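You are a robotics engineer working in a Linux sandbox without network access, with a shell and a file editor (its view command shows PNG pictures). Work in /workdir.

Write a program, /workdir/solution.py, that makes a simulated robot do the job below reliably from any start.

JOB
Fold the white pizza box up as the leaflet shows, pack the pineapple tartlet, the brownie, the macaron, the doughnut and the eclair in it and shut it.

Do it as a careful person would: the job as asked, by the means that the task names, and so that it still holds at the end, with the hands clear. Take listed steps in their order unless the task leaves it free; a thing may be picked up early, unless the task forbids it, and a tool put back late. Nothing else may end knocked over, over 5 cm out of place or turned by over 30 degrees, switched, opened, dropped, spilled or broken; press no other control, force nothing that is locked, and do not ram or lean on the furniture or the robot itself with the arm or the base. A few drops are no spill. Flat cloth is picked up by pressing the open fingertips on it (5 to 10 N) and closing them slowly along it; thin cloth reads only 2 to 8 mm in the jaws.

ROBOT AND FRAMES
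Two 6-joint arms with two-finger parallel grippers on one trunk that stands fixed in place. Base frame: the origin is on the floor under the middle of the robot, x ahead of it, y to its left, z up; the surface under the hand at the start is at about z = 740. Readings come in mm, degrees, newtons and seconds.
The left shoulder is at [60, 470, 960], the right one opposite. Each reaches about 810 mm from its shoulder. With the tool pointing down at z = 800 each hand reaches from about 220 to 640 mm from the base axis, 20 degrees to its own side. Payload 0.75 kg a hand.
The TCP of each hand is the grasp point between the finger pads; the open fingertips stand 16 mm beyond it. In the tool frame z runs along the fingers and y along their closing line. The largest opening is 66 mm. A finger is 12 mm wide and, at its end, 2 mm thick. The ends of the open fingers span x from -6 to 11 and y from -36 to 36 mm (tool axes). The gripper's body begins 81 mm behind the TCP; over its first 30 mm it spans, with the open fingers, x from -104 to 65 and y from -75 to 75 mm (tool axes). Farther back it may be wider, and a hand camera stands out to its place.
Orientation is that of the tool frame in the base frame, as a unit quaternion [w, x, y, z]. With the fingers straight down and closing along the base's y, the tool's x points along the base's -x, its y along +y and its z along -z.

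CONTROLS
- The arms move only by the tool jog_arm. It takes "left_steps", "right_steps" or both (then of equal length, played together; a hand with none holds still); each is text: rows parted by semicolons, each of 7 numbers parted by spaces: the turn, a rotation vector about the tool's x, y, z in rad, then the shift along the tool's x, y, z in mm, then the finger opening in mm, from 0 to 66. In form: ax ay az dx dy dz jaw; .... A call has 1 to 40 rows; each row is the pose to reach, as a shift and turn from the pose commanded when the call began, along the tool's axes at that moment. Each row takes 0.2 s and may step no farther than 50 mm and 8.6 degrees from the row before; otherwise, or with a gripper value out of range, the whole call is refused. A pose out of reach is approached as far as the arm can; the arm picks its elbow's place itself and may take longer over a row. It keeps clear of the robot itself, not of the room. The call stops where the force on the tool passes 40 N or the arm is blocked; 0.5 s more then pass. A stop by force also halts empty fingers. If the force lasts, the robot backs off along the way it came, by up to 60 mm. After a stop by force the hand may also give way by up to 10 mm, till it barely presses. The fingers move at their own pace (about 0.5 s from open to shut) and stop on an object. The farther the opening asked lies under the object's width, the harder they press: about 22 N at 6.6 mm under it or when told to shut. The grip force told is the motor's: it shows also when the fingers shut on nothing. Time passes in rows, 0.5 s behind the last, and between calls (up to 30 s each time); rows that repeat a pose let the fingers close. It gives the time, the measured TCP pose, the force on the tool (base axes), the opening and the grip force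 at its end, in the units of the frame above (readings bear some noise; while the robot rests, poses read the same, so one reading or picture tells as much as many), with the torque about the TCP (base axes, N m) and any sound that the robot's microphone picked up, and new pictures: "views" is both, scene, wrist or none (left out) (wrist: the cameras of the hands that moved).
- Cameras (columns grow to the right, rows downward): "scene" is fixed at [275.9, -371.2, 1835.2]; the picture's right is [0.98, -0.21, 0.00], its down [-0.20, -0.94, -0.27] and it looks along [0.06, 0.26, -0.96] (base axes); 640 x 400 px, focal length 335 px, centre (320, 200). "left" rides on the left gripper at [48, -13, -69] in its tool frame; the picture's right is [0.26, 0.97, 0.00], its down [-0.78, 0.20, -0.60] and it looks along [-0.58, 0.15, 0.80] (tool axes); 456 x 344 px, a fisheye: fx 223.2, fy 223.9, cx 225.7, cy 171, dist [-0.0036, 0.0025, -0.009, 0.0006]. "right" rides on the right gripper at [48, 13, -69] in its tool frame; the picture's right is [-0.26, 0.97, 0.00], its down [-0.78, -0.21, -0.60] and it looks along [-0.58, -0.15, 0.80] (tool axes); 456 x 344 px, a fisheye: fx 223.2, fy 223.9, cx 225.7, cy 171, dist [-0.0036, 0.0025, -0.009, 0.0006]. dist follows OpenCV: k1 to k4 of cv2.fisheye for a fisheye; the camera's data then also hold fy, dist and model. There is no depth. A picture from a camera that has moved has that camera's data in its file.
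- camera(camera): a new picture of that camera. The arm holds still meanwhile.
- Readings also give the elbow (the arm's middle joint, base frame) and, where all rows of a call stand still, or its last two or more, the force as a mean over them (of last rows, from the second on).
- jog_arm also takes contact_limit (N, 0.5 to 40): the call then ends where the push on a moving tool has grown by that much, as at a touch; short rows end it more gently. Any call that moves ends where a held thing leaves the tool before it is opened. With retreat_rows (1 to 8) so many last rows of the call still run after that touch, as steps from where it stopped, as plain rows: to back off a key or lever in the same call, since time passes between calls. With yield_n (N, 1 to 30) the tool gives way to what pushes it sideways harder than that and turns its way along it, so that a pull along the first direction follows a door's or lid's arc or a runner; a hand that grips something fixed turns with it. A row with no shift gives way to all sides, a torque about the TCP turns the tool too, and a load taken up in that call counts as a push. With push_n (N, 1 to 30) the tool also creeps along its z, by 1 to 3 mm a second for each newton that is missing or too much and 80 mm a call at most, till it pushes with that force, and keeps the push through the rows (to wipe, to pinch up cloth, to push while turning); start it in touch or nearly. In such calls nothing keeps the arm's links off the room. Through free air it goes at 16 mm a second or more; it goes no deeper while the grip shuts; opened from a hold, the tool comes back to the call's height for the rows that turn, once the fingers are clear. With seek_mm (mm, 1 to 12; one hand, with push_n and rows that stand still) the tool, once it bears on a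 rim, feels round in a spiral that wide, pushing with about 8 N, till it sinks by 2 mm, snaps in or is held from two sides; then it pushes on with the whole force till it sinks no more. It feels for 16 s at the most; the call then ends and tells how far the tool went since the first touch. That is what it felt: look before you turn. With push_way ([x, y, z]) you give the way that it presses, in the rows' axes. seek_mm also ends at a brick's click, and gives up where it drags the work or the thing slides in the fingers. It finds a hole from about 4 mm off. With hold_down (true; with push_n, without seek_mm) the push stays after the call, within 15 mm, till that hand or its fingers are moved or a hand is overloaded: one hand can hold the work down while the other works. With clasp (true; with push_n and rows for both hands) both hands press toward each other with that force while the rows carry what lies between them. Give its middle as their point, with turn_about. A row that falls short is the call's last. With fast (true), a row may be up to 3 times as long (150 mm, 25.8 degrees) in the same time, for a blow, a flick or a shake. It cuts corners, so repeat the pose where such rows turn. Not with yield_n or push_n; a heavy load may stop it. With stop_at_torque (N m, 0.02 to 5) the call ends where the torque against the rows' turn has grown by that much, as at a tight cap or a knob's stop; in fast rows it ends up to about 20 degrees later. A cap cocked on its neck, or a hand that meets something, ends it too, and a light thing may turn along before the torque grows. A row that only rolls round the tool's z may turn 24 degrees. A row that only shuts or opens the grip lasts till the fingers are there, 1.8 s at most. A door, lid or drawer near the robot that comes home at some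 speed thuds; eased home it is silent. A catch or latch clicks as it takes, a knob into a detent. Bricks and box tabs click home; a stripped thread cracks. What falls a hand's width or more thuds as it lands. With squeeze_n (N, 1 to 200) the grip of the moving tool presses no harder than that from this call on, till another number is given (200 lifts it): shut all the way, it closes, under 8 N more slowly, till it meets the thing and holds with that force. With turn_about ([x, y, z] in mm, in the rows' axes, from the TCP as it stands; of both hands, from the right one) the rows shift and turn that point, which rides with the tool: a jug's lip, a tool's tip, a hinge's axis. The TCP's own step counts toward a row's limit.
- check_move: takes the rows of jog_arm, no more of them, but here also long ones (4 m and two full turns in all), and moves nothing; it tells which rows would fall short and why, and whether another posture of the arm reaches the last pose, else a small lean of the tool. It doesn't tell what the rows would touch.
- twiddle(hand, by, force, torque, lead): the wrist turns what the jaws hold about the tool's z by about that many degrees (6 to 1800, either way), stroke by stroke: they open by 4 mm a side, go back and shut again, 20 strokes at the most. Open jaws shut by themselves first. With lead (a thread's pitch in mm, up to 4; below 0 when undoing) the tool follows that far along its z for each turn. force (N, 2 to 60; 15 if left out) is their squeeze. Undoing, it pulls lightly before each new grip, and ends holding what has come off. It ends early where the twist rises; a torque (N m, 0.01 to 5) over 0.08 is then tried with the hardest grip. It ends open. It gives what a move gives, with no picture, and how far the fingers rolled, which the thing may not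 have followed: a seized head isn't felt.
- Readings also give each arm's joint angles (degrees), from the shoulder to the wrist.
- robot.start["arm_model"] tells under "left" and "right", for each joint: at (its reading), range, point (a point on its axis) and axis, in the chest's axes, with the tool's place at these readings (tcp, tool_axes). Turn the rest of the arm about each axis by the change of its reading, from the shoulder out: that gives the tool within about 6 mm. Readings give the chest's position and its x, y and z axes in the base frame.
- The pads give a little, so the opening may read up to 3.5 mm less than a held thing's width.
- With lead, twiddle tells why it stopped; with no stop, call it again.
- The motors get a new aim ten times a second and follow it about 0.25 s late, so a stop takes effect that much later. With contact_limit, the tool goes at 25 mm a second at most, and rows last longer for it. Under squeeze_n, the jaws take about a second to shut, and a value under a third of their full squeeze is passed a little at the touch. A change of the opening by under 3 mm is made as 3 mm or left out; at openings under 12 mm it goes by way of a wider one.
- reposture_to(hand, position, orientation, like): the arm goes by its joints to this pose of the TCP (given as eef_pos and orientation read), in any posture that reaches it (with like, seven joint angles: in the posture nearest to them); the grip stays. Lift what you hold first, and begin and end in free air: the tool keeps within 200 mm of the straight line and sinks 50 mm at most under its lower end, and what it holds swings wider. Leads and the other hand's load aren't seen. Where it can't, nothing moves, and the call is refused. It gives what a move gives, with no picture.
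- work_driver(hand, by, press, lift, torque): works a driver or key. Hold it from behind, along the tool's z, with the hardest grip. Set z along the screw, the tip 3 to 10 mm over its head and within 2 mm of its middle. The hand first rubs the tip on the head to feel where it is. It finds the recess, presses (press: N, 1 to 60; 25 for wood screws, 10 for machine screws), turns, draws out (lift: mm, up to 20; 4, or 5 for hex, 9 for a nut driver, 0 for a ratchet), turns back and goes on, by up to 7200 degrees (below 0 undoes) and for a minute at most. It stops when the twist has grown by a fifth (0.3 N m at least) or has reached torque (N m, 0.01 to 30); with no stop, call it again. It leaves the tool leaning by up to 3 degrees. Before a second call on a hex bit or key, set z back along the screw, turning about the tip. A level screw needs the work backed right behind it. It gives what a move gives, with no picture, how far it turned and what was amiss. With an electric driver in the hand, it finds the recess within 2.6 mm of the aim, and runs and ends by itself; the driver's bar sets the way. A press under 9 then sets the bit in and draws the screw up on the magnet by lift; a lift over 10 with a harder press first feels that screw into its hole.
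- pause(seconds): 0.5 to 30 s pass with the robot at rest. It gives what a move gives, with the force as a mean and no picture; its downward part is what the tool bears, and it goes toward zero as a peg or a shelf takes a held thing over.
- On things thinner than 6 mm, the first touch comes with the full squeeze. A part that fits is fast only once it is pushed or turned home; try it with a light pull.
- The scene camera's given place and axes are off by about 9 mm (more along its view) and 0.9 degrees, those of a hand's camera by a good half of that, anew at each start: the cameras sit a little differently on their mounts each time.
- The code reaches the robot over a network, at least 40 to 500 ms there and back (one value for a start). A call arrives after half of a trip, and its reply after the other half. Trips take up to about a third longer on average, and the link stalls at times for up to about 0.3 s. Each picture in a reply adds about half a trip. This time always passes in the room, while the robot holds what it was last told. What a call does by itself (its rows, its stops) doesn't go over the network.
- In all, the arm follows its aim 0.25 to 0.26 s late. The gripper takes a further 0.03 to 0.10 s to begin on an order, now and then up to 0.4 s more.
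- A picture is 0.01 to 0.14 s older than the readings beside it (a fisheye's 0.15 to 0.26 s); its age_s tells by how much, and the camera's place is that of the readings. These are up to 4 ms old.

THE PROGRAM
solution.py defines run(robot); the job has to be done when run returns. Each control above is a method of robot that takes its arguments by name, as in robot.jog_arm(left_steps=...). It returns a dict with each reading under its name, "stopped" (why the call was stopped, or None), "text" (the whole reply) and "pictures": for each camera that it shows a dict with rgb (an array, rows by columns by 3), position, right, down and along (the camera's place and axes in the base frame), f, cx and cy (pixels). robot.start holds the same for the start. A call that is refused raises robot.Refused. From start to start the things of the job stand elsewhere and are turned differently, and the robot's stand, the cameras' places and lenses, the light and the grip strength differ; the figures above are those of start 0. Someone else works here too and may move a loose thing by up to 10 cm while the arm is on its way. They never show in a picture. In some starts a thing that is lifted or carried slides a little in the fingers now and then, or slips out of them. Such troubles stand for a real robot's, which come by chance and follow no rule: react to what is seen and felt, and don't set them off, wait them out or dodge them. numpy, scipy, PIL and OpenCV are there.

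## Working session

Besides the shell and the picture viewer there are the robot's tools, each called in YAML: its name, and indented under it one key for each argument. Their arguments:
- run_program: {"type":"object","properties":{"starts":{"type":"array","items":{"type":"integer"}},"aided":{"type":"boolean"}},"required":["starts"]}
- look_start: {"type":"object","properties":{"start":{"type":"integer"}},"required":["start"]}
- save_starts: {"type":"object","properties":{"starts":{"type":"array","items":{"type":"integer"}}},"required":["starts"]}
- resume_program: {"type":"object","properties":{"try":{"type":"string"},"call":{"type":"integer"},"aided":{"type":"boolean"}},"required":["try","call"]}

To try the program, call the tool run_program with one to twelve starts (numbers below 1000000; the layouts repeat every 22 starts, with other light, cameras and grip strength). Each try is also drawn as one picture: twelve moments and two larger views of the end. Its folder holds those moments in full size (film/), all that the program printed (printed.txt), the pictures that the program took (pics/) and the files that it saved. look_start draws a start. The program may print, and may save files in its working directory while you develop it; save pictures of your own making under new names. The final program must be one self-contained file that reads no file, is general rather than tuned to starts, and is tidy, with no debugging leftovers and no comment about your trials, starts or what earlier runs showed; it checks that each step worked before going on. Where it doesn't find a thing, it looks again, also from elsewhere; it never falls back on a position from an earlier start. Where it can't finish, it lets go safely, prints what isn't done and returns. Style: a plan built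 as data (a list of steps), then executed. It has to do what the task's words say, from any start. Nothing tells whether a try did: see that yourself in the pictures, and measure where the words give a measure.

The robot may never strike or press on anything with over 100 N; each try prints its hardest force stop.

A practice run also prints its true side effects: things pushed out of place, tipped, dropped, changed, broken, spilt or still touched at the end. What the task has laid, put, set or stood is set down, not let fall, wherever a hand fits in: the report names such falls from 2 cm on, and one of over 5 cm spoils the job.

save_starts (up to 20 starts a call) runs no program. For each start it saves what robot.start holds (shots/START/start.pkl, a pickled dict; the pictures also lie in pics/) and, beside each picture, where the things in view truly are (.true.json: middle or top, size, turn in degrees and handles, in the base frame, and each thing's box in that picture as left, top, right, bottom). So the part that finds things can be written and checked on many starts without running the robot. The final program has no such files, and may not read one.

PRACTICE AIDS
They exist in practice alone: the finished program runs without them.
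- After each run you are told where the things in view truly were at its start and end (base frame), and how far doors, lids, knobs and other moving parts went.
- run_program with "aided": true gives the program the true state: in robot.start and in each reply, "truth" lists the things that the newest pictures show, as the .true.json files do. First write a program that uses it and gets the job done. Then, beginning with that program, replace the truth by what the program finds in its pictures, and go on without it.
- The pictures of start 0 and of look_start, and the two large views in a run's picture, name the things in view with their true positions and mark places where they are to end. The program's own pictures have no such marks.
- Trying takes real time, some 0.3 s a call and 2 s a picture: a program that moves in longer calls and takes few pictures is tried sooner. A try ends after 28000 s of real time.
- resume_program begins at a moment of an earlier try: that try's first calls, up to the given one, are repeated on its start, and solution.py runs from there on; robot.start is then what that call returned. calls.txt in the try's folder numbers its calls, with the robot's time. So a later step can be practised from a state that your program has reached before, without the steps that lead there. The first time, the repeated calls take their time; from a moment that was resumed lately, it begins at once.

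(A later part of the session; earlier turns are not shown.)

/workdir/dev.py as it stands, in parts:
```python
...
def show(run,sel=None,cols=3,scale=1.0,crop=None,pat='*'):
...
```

resume_program:
  try: "053_start10"
  call: 167
  aided: true

```text
start 10: the program crashed; ended at 719 s after 71 calls; force stops 0; side effects: none; picture: runs/057_start10/film.png
truly, at the start (base frame, mm): white pizza box middle [426.0, -47.0, 741.0], turned 176.0 degrees; pineapple tartlet middle [353.0, 271.0, 756.0], turned -76.0 degrees; white pizza box inside top [426.0, -49.0, 743.0], turned 176.0 degrees; brownie middle [329.0, 370.0, 755.0], turned -64.0 degrees; macaron middle [433.0, 284.0, 756.0], turned -76.0 degrees; doughnut middle [508.0, 310.0, 754.0], turned -76.0 degrees; eclair middle [449.0, 397.0, 755.0], turned -68.0 degrees; white pizza box right side middle [299.0, -37.0, 741.0], turned to 0.0 degrees (shut 90.0, open 0.0); white pizza box right front ear middle [310.0, 95.0, 741.0], turned to -0.0 degrees (shut 90.0, open 0.0); white pizza box front wall middle [436.0, 85.0, 741.0], turned to -0.0 degrees (shut 90.0, open 0.0); white pizza box wall top middle [439.0, 113.0, 741.0], turned to -0.0 degrees (shut 90.0, open 0.0); white pizza box right back ear middle [289.0, -169.0, 741.0], turned to 0.0 degrees (shut 90.0, open 0.0); white pizza box inner wall middle [441.0, 142.0, 741.0], turned to 0.0 degrees (shut 90.0, open 0.0); baking tray middle [417.0, 338.0, 746.0], turned -76.0 degrees; white pizza box back wall middle [416.0, -179.0, 741.0], turned to -0.0 degrees (shut 90.0, open 0.0); white pizza box left side middle [553.0, -57.0, 741.0], turned to 0.0 degrees (shut 90.0, open 0.0)
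truly, at the end (base frame, mm): white pizza box middle [415.0, 50.0, 741.0], turned 178.0 degrees; pineapple tartlet middle [373.0, -15.0, 755.0], turned -79.0 degrees; white pizza box inside top [415.0, 48.0, 743.0], turned 178.0 degrees; brownie middle [376.0, 45.0, 754.0], turned -93.0 degrees; macaron middle [378.0, 104.0, 755.0], turned -48.0 degrees; doughnut middle [454.0, -9.0, 753.0], turned -111.0 degrees; eclair middle [460.0, 81.0, 754.0], turned 176.0 degrees; white pizza box lid middle [408.0, -121.0, 875.0], turned to 30.4 degrees (shut 90.0, open 0.0); white pizza box lid flap middle [408.0, -131.0, 985.0], turned to 70.0 degrees (shut 90.0, open 0.0); white pizza box left lid wing middle [505.0, -106.0, 884.0], turned to 93.9 degrees (shut 90.0, open 0.0); white pizza box right lid wing middle [313.0, -99.0, 884.0], turned to 91.3 degrees (shut 90.0, open 0.0); white pizza box wall top middle [419.0, 153.0, 793.0], turned to 87.6 degrees (shut 90.0, open 0.0); white pizza box inner wall middle [418.0, 149.0, 768.0], turned to 91.6 degrees (shut 90.0, open 0.0); white pizza box front wall middle [419.0, 156.0, 767.0], turned to 89.5 degrees (shut 90.0, open 0.0); white pizza box back wall middle [410.0, -75.0, 759.0], turned to 44.0 degrees (shut 90.0, open 0.0); white pizza box left back ear middle [483.0, -56.0, 766.0], turned to 91.0 degrees (shut 90.0, open 0.0)
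truly, parts that move: white pizza box right side turns from 90 (shut) to 0 (open) degrees: 0 at the start, 0 to 91.5 on the way, 91.3 at the end; white pizza box right front ear turns from 90 (shut) to 0 (open) degrees: -0 at the start, -0 to -0 on the way, -0 at the end; white pizza box front wall turns from 90 (shut) to 0 (open) degrees: -0 at the start, -0 to 90.5 on the way, 89.5 at the end; white pizza box wall top turns from 90 (shut) to 0 (open) degrees: -0 at the start, -0 to 94.3 on the way, 87.6 at the end; white pizza box right back ear turns from 90 (shut) to 0 (open) degrees: 0 at the start, 0 to 92 on the way, 91.4 at the end; white pizza box inner wall turns from 90 (shut) to 0 (open) degrees: 0 at the start, 0 to 103.5 on the way, 91.6 at the end; white pizza box back wall turns from 90 (shut) to 0 (open) degrees: -0 at the start, -0.1 to 90.5 on the way, 44 at the end; white pizza box left side turns from 90 (shut) to 0 (open) degrees: 0 at the start, 0 to 91.5 on the way, 91.3 at the end
1 wingF=94
('eclai', '37,45,14', 0)
seen [417.1  16.1  -3.2] (76, 0.81) [412.0, 19.0, 741.0, -3.0, 0]
saved 224 
top t664 |l -1,102,54 off -1,-1,0 w0/0 g26 F 6,-6,19 P412,19,-3 lid=4 lip=70 wingN=91 wingF=94 top=88
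35 t670 |r 1,-18,173 off 1,0,2 w0/0 g26 F -11,-11,2 P412,19,-3 lid=36 lip=70 wingN=91 wingF=94
70 t675 |r -1,14,99 off -1,-2,2 w0/0 g25 F -10,-11,3 P412,19,-3 lid=69 lip=70 wingN=91 wingF=94
stop t680 |r 1,-112,40 off 1,-2,0 w0/0 g26 F -10,-7,5 P414,48,-2 back=50 lid=32 wingN=91 wingF=94 bearN=91 bearF=91
seen [417.1  16.1  -3.2] top=83~2(87.6) inner=96~2(91.6) back=84~6(50.3) lid=54~6(31.7) (13, 0.17) [414.0, 48.0, 741.0, -2.0, 0]
CORRECT pose [417.1  16.1  -3.2] [419.   46.   -2.3]
CORRECT back 84 50.3
CORRECT lid 54 31.7
saved 229 
astride t684 |l 1,63,150 off 1,0,1 w40/40 g0 F 12,-14,0 P414,49,-2 back=50 lid=32 wingN=91 wingF=94 bearN=91 bearF=91
(68, 95) t686 |l 0,72,122 off 0,1,1 w35/33 g0 F 12,-8,-2 |r -1,-140,40 off 2,-1,0 w0/0 g26 F -5,-6,4 P414,49,-2 back=50 lid=32 wingN=91 wingF=94 bearN=91 bearF=91
(74, 118) t687 |l -1,74,100 off -1,2,-1 w26/26 g0 F 2,-1,4 |r -1,-140,40 off 2,-1,0 w0/0 g26 F -6,-4,4 P415,49,-2 back=50 lid=32 wingN=91 wingF=94 bearN=91 bearF=91
(83, 118) t689 |l 0,79,74 off 0,1,1 w26/26 g0 F 3,-3,3 |r -1,-140,39 off 2,-1,-1 w0/0 g26 F -4,-4,4 P415,49,-2 back=50 lid=32 wingN=91 wingF=94 bearN=91 bearF=91
in t691 |l 0,123,114 off 0,0,1 w26/26 g0 F 10,-5,-6 P415,49,-2 back=50 lid=32 wingN=91 wingF=94 bearN=91 bearF=91
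pressed t695 |l -3,73,46 off -3,3,-7 w0/0 g26 F 2,-1,5 P415,50,-2 back=50 lid=32 bearN=91 bearF=91
end t698 P415,50,-2 back=44 lid=30 lip=70 wingN=91 wingF=94 bearN=91
Traceback (most recent call last):
  File "solution.py", line 840, in run
    rig.got(robot.pause(seconds=20)); rig.got(robot.camera(camera='scene')); tell(rig,'later','',N)
                                      ~~~~~~~^^^^^^^^^^^^^^^^^^^^^^^^^^^^^^
  File "solution.py", line 534, in _logged
    _got(s,o)
    ~~~~^^^^^
  File "solution.py", line 412, in got
    for a in s.arm.values(): a.read(o)
                             ~~~~~~^^^
  File "solution.py", line 364, in read
    s.width=o[s.side+'_width']; s.felt=np.array(o[s.side+'_ft_force']); s.grip=o[s.side+'_finger_force']
            ~^^^^^^^^^^^^^^^^^
KeyError: 'left_width'
```

```bash
cd /workdir && head -52 runs/057_start10/printed.txt | cut -c1-150;  python - <<'EOF'
from dev import *
show(57,slice(7,23),cols=4,scale=.8)
EOF
```

```text
seen [417.8  10.6  -3.1] (24, 0.87) [414.0, 12.0, 741.0, -3.0, 0]
pinch t481 |r -1,-356,3 off -1,-4,0 w47/52 g9 F -10,-8,24 P414,13,-3 lip=0
28.5 t485 |r -1,-356,3 off -1,-4,0 w45/46 g10 F -9,-17,20 P414,13,-3 lip=36
seen [418.2  11.   -3.3] (25, 0.86) [414.0, 13.0, 741.0, -3.0, 0]
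open 12 t489 P414,13,-3 lip=12
pinch t494 |r -1,-355,3 off -1,-3,0 w58/51 g8 F -8,-12,25 P414,13,-3 lip=12
50.0 t498 |r -1,-361,11 off -1,-8,6 w33/57 g7 F -8,-16,15 P414,13,-3 lip=70
seen [418.9  12.1  -3.5] (24, 0.74) [414.0, 13.0, 741.0, -3.0, 0]
open 32 t502 P414,13,-3 lip=32
100 t506 |r 0,-361,33 off 0,-4,0 w46/45 g1 F -9,-8,3 P414,13,-3 lip=97
flat t508 |r 0,-343,25 off 0,-3,1 w46/45 g2 F -8,-7,5 P414,13,-3 lip=134
seen [418.5  11.6  -3.6] (39, 0.67) [414.0, 13.0, 741.0, -3.0, 0]
off t511 P414,13,-3 lip=70
saved 179 
pinched t527 |r -96,-292,28 off -3,-2,1 w2/3 g14 F 2,2,9 P413,19,-3 lid=-0 lip=70 wingN=91 bearF=91
lifted t530 |r -97,-128,184 off -4,-2,2 w2/3 g13 F -12,-20,-1 P413,19,-3 back=65 lid=12 lip=70 wingN=92
seen [418.5  11.6  -3.6] back=14~6(?) wingN=97~2(91.3) (19, 0.43) [413.0, 19.0, 741.0, -3.0, 0]
free t535 P413,19,-3 lid=3 lip=70 wingN=91 bearF=91
under t543 |r 0,-349,55 off 0,-3,0 w1/0 g0 F 4,-1,4 P413,19,-3 lid=3 lip=70 wingN=91 wingF=94
91 t548 |r -1,-75,180 off -1,-4,-2 w1/0 g0 F -10,-9,1 P413,19,-3 lid=18 lip=70 wingN=91 wingF=94
rest t552 P413,19,-3 lid=4 lip=70 wingN=91 wingF=94
saved 189 
pineapple tartlet t559 |l -75,253,84 off 1,0,2 w66/66 g0 F 9,-5,-4 P412,19,-3 front=90 top=83 back=24 lid=4 lip=70 sideN=91 wingN=91 wingF=94
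down t562 |l -78,254,11 off -2,0,-1 w66/66 g0 F 1,-1,4 P412,19,-3 front=90 top=83 back=24 lid=4 lip=70 sideN=91 wingN=91 wingF=94
shut t566 |l -78,253,10 off -1,0,-2 w47/49 g4 F 0,0,5 P412,19,-3 front=90 top=83 back=24 lid=4 lip=70 sideN=91 wingN=91 wingF=94
over t570 |l -41,-54,69 off -1,3,-1 w47/49 g5 F -12,17,0 P412,19,-3 back=24 lid=4 lip=70 sideN=91 bearN=92 wingN=91 sideF=91 bearF=91 wingF=94
put t572 |l -41,-57,9 off -1,0,1 w47/49 g4 F -1,3,6 P412,19,-3 back=24 lid=4 lip=70 sideN=91 bearN=92 wingN=91 sideF=91 bearF=91 wingF=94
('pinea', '-45,-56,15', 0)
brownie t580 |l -107,350,85 off 0,-1,3 w58/58 g0 F 9,-3,-2 P412,19,-3 top=83 back=24 lid=4 lip=70 bearN=92 wingN=91 bearF=91 wingF=94
down t583 |l -108,352,13 off -1,0,1 w58/58 g0 F 1,-1,6 P412,19,-3 front=90 back=24 lid=4 lip=70 bearN=92 wingN=91 bearF=91 wingF=94
shut t587 |l -107,352,12 off -1,0,0 w34/40 g4 F 3,-2,6 P412,19,-3 front=90 back=24 lid=4 lip=70 bearN=92 wingN=91 bearF=91 wingF=94
over t591 |l -39,8,69 off 1,4,-3 w34/40 g4 F -9,13,1 P412,19,-3 front=90 top=83 inner=96 lid=4 lip=70 sideN=91 bearN=92 wingN=91 wingF=94
put t593 |l -41,4,11 off -1,0,1 w34/40 g3 F -1,0,5 P412,19,-3 front=90 top=83 inner=96 back=24 lid=4 lip=70 sideN=91 bearN=92 sideF=91
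('brown', '-46,5,14', 0)
macaron t600 |l 3,271,84 off 0,0,2 w60/60 g0 F 11,-5,-3 P412,19,-3 front=90 top=83 back=24 lid=4 lip=70 bearN=92 wingN=91 wingF=94
down t603 |l 2,270,12 off 0,1,0 w60/60 g0 F 2,-1,4 P412,19,-3 front=90 top=83 back=24 lid=4 lip=70 bearN=92 wingN=91 wingF=94
shut t607 |l 1,270,11 off -1,0,-1 w41/42 g4 F -1,0,6 P412,19,-3 front=90 top=83 back=24 lid=4 lip=70 bearN=92 wingN=91 wingF=94
over t610 |l -41,60,69 off -1,0,-2 w41/42 g5 F -10,10,1 P412,19,-3 front=90 top=83 inner=96 lid=4 lip=70 sideN=91 wingN=91 sideF=91 wingF=94
put t612 |l -41,59,10 off -1,-1,2 w41/42 g4 F -1,2,8 P412,19,-3 front=90 top=83 inner=96 lid=4 lip=70 sideN=91 wingN=91 sideF=91 wingF=94
('macar', '-46,64,15', 0)
doughnut t619 |l 76,305,85 off 0,3,3 w66/66 g0 F 12,-4,-2 P412,19,-3 front=90 top=83 back=24 lid=4 lip=70 wingN=91 wingF=94
down t622 |l 75,300,11 off -1,1,-1 w66/66 g0 F -10,3,5 P412,19,-3 front=90 top=83 back=24 lid=4 lip=70 wingN=91 wingF=94
shut t626 |l 78,299,11 off 2,0,-1 w45/56 g4 F 3,-1,3 P412,19,-3 front=90 top=83 back=24 lid=4 lip=70 wingN=91 wingF=94
over t630 |l 42,-50,72 off 2,-1,1 w45/56 g4 F -12,15,0 P412,19,-3 back=24 lid=4 lip=70 sideN=91 bearN=92 wingN=91 sideF=91 bearF=91 wingF=94
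put t632 |l 39,-49,10 off -1,0,2 w45/56 g3 F -10,11,6 P412,19,-3 back=24 lid=4 lip=70 sideN=91 bearN=92 wingN=91 sideF=91 bearF=91 wingF=94
('dough', '35,-44,13', 0)
eclair t641 |l 10,383,83 off -2,-2,1 w47/46 g0 F 11,-3,-4 P412,19,-3 front=90 back=24 lid=4 lip=70 bearN=92 wingN=91 bearF=91 wingF=94
down t644 |l 12,385,12 off 0,-1,0 w47/46 g0 F -9,2,4 P412,19,-3 front=90 back=24 lid=4 lip=70 bearN=92 wingN=91 bearF=91 wingF=94
shut t648 |l 15,386,12 off 3,0,0 w27/28 g5 F -3,1,4 P412,19,-3 front=90 back=24 lid=4 lip=70 bearN=92 wingN=91 bearF=91 wingF=94
over t653 |l 43,39,73 off 1,-1,1 w27/28 g5 F -14,14,0 P412,19,-3 front=90 top=83 inner=96 lid=4 lip=70 wingN=91 sideF=91 bearF=91 wingF=94
put t655 |l 41,40,10 off -1,0,1 w27/28 g5 F 3,-2,4 P412,19,-3 front=90 top=83 inner=96 lid=4 lip=70 wingN=91 sideF=91 bearF=91 wingF=94
('eclai', '37,45,14', 0)
```

View /workdir/v/a.png

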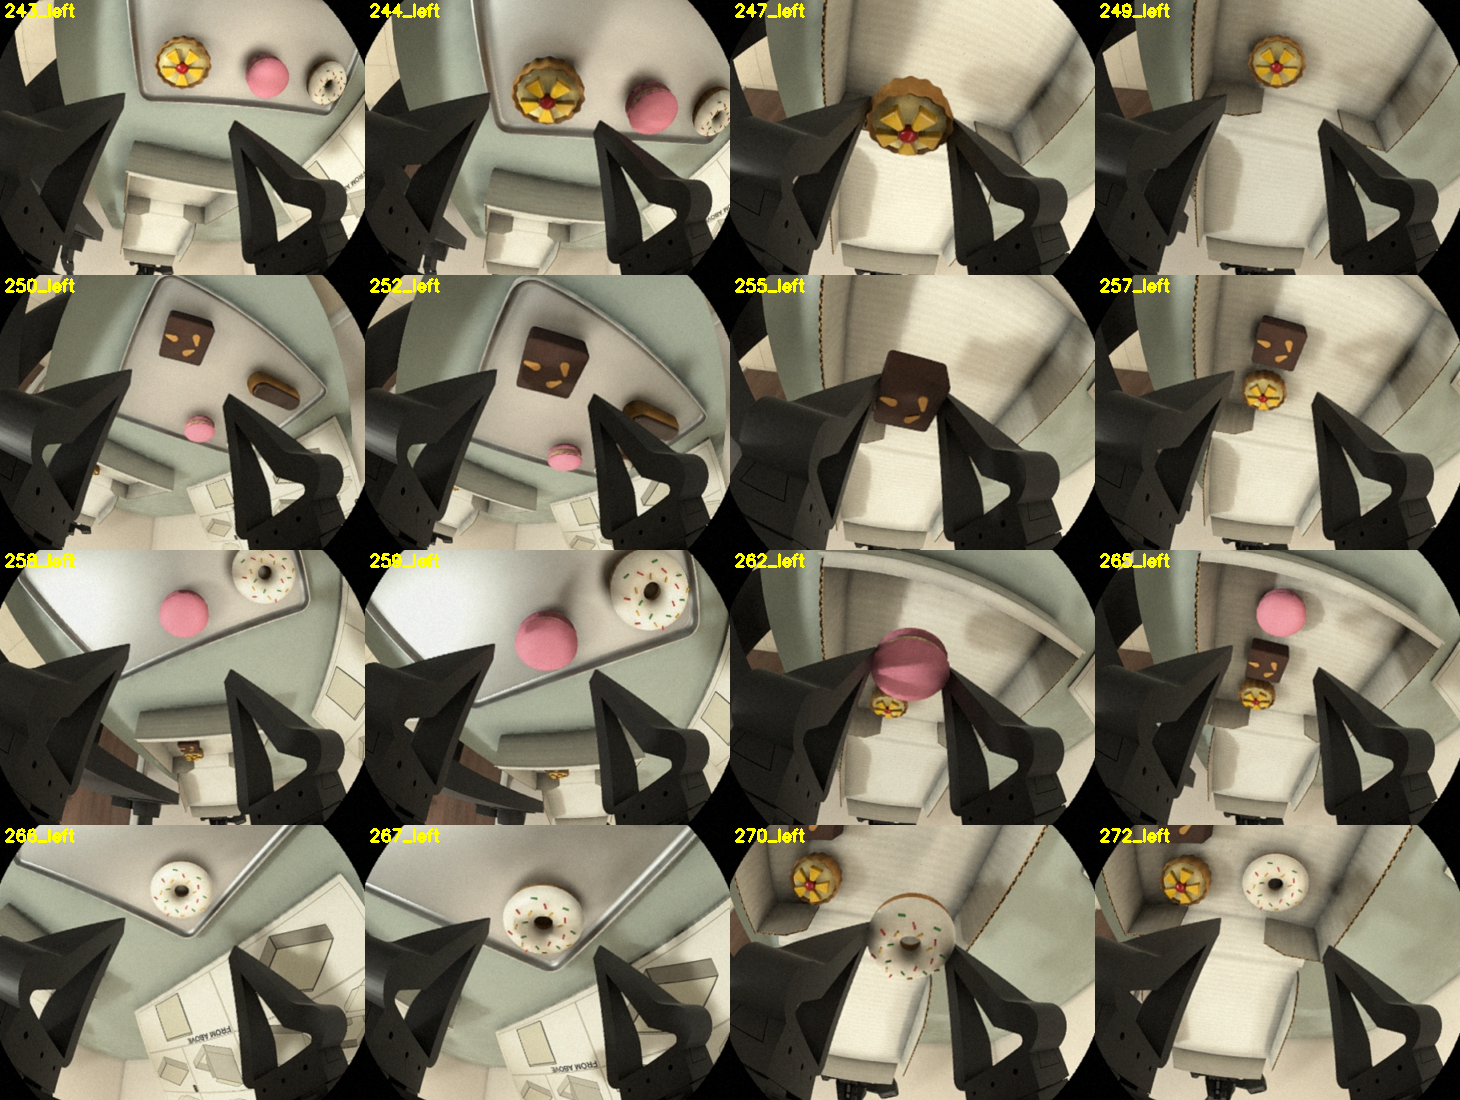

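```bash
cd /workdir && ls && ls src && wc -l src/*.py
```

```text
build.sh
dev.py
dry.py
pics
runs
shots
solution.py
src
start0
v
arm.py
arm0.py
box.py
cam.py
common.py
dbg.py
e1.py
e10.py
e11.py
e12.py
e13.py
e14.py
e15.py
e16.py
e17.py
e18.py
e19.py
e2.py
e20.py
e21.py
e22.py
e23.py
e24.py
e25.py
e3.py
e4.py
e5.py
e6.py
e7.py
e8.py
e9.py
fit.py
flap.py
fold.py
front.py
hand.py
kin.py
pack.py
world.py
   118 src/arm.py
    41 src/arm0.py
    29 src/box.py
    25 src/cam.py
    55 src/common.py
    66 src/dbg.py
    42 src/e1.py
    23 src/e10.py
    22 src/e11.py
    23 src/e12.py
     2 src/e13.py
     4 src/e14.py
     9 src/e15.py
    16 src/e16.py
    20 src/e17.py
    20 src/e18.py
    29 src/e19.py
    31 src/e2.py
    23 src/e20.py
    22 src/e21.py
    51 src/e22.py
    46 src/e23.py
    25 src/e24.py
    34 src/e25.py
    17 src/e3.py
    21 src/e4.py
    17 src/e5.py
    29 src/e6.py
     8 src/e7.py
    13 src/e8.py
    54 src/e9.py
   161 src/fit.py
    60 src/flap.py
    65 src/fold.py
    29 src/front.py
    34 src/hand.py
    53 src/kin.py
    43 src/pack.py
    68 src/world.py
  1448 total
```

```bash
cd /workdir && cat src/kin.py src/cam.py src/box.py
```

```text
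import numpy as np
from scipy.spatial.transform import Rotation as Rot

def rx(a):
    c, s = np.cos(np.radians(a)), np.sin(np.radians(a)); return np.array([[1, 0, 0], [0, c, -s], [0, s, c]])
def ry(a):
    c, s = np.cos(np.radians(a)), np.sin(np.radians(a)); return np.array([[c, 0, s], [0, 1, 0], [-s, 0, c]])
def rz(a):
    c, s = np.cos(np.radians(a)), np.sin(np.radians(a)); return np.array([[c, -s, 0], [s, c, 0], [0, 0, 1]])
def qmat(q): return Rot.from_quat([q[1],q[2],q[3],q[0]]).as_matrix()
def matq(R):
    q=Rot.from_matrix(R).as_quat(); return [float(q[3]),float(q[0]),float(q[1]),float(q[2])]
def rotvec(R): return Rot.from_matrix(R).as_rotvec()
def rotmat(w): return Rot.from_rotvec(w).as_matrix()
def unit(v):
    v=np.asarray(v,float); return v/np.linalg.norm(v)
DOWN=np.diag([-1.,1,-1])
FLANGE=np.array([[0,0,1.],[0,1,0],[-1,0,0]])
UPPER,FORE,HAND,CRANK=305.94,300.0,199.8,11.31
LIM=np.array([[-175,175],[-104,70],[2,178],[-175,175],[-105,126],[-175,175.]])
def shoulder(side): return np.array([60,470. if side=='left' else -470.,960])
def mirror(side): return np.array([-1,1,1,-1,1,-1.]) if side=='left' else np.ones(6)
def fk(side,q,full=False):
    q=np.asarray(q)*mirror(side)
    S=shoulder(side); R1=rz(q[0])
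    E=S+R1@ry(q[1]+CRANK)@[0,0,UPPER]
    R3=R1@ry(q[1]+q[2]-90); W=E+R3@[FORE,0,0]
    R4=R3@rx(q[3]); R5=R4@ry(q[4]); R=R5@rx(q[5])@FLANGE
    p=W+R[:,2]*HAND
    if full:
        ax=np.array([[0,0,1.],R1[:,1],R1[:,1],R3[:,0],R4[:,1],R5[:,0]])*mirror(side)[:,None]
        return p,R,np.array([S,S,E,W,W,W]),ax
    return p,R
def jac(side,q):
    p,R,pts,ax=fk(side,q,True)
    return np.vstack([np.cross(ax,p-pts).T,ax.T])
def ik(side,p,R,near=None):
    d=np.asarray(p)-R[:,2]*HAND-shoulder(side)
    q1=np.degrees(np.arctan2(d[1],d[0])); r=np.hypot(d[0],d[1]); D=np.hypot(r,d[2])
    c=(UPPER**2+D*D-FORE**2)/(2*UPPER*D)
    if abs(c)>=1: return None
    a=np.arctan2(r,d[2])-np.arccos(c)
    phi=np.degrees(np.arctan2(-(d[2]-UPPER*np.cos(a)),r-UPPER*np.sin(a)))
    q2=np.degrees(a)-CRANK; q3=phi+90-q2
    M=(rz(q1)@ry(phi)).T@R@FLANGE.T
    q5=np.degrees(np.arccos(np.clip(M[0,0],-1,1)))
    q4=np.degrees(np.arctan2(M[1,0],-M[2,0])); q6=np.degrees(np.arctan2(M[0,1],M[0,2]))
    q=np.array([q1,q2,q3,q4,q5,q6])*mirror(side)
    if near is not None:
        alt=q+[0,0,0,180,0,180]; alt[4]=-alt[4]
        c=[x+360*np.round((near-x)/360) for x in (q,alt)]
        q=min(c,key=lambda x:np.abs(x-near).sum())
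    return q
import cv2
class Cam:
    """A picture with its camera: R's columns are the picture's right, down and the view direction."""
    def __init__(s,d):
        s.rgb=d.get('rgb'); s.p=np.array(d['position'],float)
        U,_,V=np.linalg.svd(np.array([d['right'],d['down'],d['along']],float).T); s.R=U@V
        s.f=np.array([d['f'],d.get('fy',d['f'])]); s.c=np.array([d['cx'],d['cy']])
        s.fish=d.get('model')=='fisheye'; s.k=np.array(d.get('dist',[0,0,0,0]),float)
    def local(s,X):
        if not s.fish: return X[...,:2]/np.maximum(X[...,2:],1e-6)*s.f+s.c
        r=np.hypot(X[...,0],X[...,1])+1e-9; t=np.arctan2(r,X[...,2]); t2=np.minimum(t,1.3)**2
        td=t*(1+t2*(s.k[0]+t2*(s.k[1]+t2*(s.k[2]+t2*s.k[3]))))
        return X[...,:2]*(td/r)[...,None]*s.f+s.c
    def project(s,P): return s.local((np.asarray(P,float)-s.p)@s.R)
    def ray_local(s,uv):
        m=(np.asarray(uv,float)-s.c)/s.f
        if not s.fish:
            v=np.concatenate([m,np.ones_like(m[...,:1])],-1); return v/np.linalg.norm(v,axis=-1,keepdims=True)
        td=np.linalg.norm(m,axis=-1)+1e-9; t=td.copy()
        for _ in range(5):
            t2=t*t; t=td/(1+t2*(s.k[0]+t2*(s.k[1]+t2*(s.k[2]+t2*s.k[3]))))
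        return np.concatenate([m*(np.sin(t)/td)[...,None],np.cos(t)[...,None]],-1)
    def ray(s,uv): return s.ray_local(uv)@s.R.T
    def ground(s,uv,z):
        r=s.ray(uv); return s.p+r*((z-s.p[2])/r[...,2])[...,None]
TABLE,CARD=740.0,2.8
def _panels():
    P={}
    def add(name,parent,at,out,poly,free):
        out=np.array([*out,0.]); P[name]=dict(parent=parent,at=np.array([*at,0.]),out=out,axis=np.cross(out,[0,0,1.]),
              poly=np.array([[*p,0.] for p in poly]),free=free)
    add('base',None,(0,0),(0,1),[(-101.6,-106.6),(101.6,-106.6),(101.6,106.6),(-101.6,106.6)],[])
    add('front','base',(0,106.6),(0,1),[(-101.6,106.6),(101.6,106.6),(101.6,157.6),(-101.6,157.6)],[1,3])
    add('top','front',(0,157.6),(0,1),[(-98.5,157.6),(98.5,157.6),(98.5,164.4),(-98.5,164.4)],[])
    add('inner','top',(0,164.4),(0,1),[(-98.5,164.4),(98.5,164.4),(96.4,213.1),(-96.4,213.1)],[1,2,3])
    add('back','base',(0,-106.6),(0,-1),[(-101.6,-106.6),(101.6,-106.6),(101.6,-157.7),(-101.6,-157.7)],[1,3])
    add('lid','back',(0,-157.7),(0,-1),[(-97,-157.7),(97,-157.7),(97,-361.3),(-97,-361.3)],[])
    add('lip','lid',(0,-361.3),(0,-1),[(-93,-361.3),(93,-361.3),(81,-405),(-81,-405)],[1,2,3])
    for n,s in (('N',-1),('F',1)):
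        m=lambda pts:[(s*u,v) for u,v in pts]
        add('side'+n,'base',(s*101.6,0),(s,0),m([(101.6,-103.3),(101.6,103.3),(152.8,103.3),(152.8,-103.3)]),[2])
        add('fear'+n,'side'+n,(s*127.7,103.3),(0,1),m([(103.5,103.3),(150.9,103.3),(150.9,143),(141.6,162.9),(103.5,162.9)]),[1,2,3,4])
        add('bear'+n,'side'+n,(s*127.7,-103.3),(0,-1),m([(103.5,-103.3),(151.2,-103.3),(151.2,-141.5),(142,-161.2),(103.5,-161.2)]),[1,2,3,4])
        add('wing'+n,'lid',(s*97,-260),(s,0),m([(97,-355.5),(97,-162),(113,-171),(129,-188.5),(140.8,-212),(140.8,-338.5)]),[1,2,3,4,5])
    return P
PANELS=_panels()
HINGES=[n for n in PANELS if n!='base']
def frames(pose,angles):
    """Rotation and shift of each panel, from the flat blank's coordinates to the base frame."""
    F={'base':(rz(pose[2]),np.array([pose[0],pose[1],TABLE+CARD/2]))}
    for n in HINGES:
        p=PANELS[n]; R0,t0=F[p['parent']]; R=rotmat(p['axis']*np.radians(angles.get(n,0.)))
        F[n]=(R0@R,t0+R0@(p['at']-R@p['at']))
    return F
```

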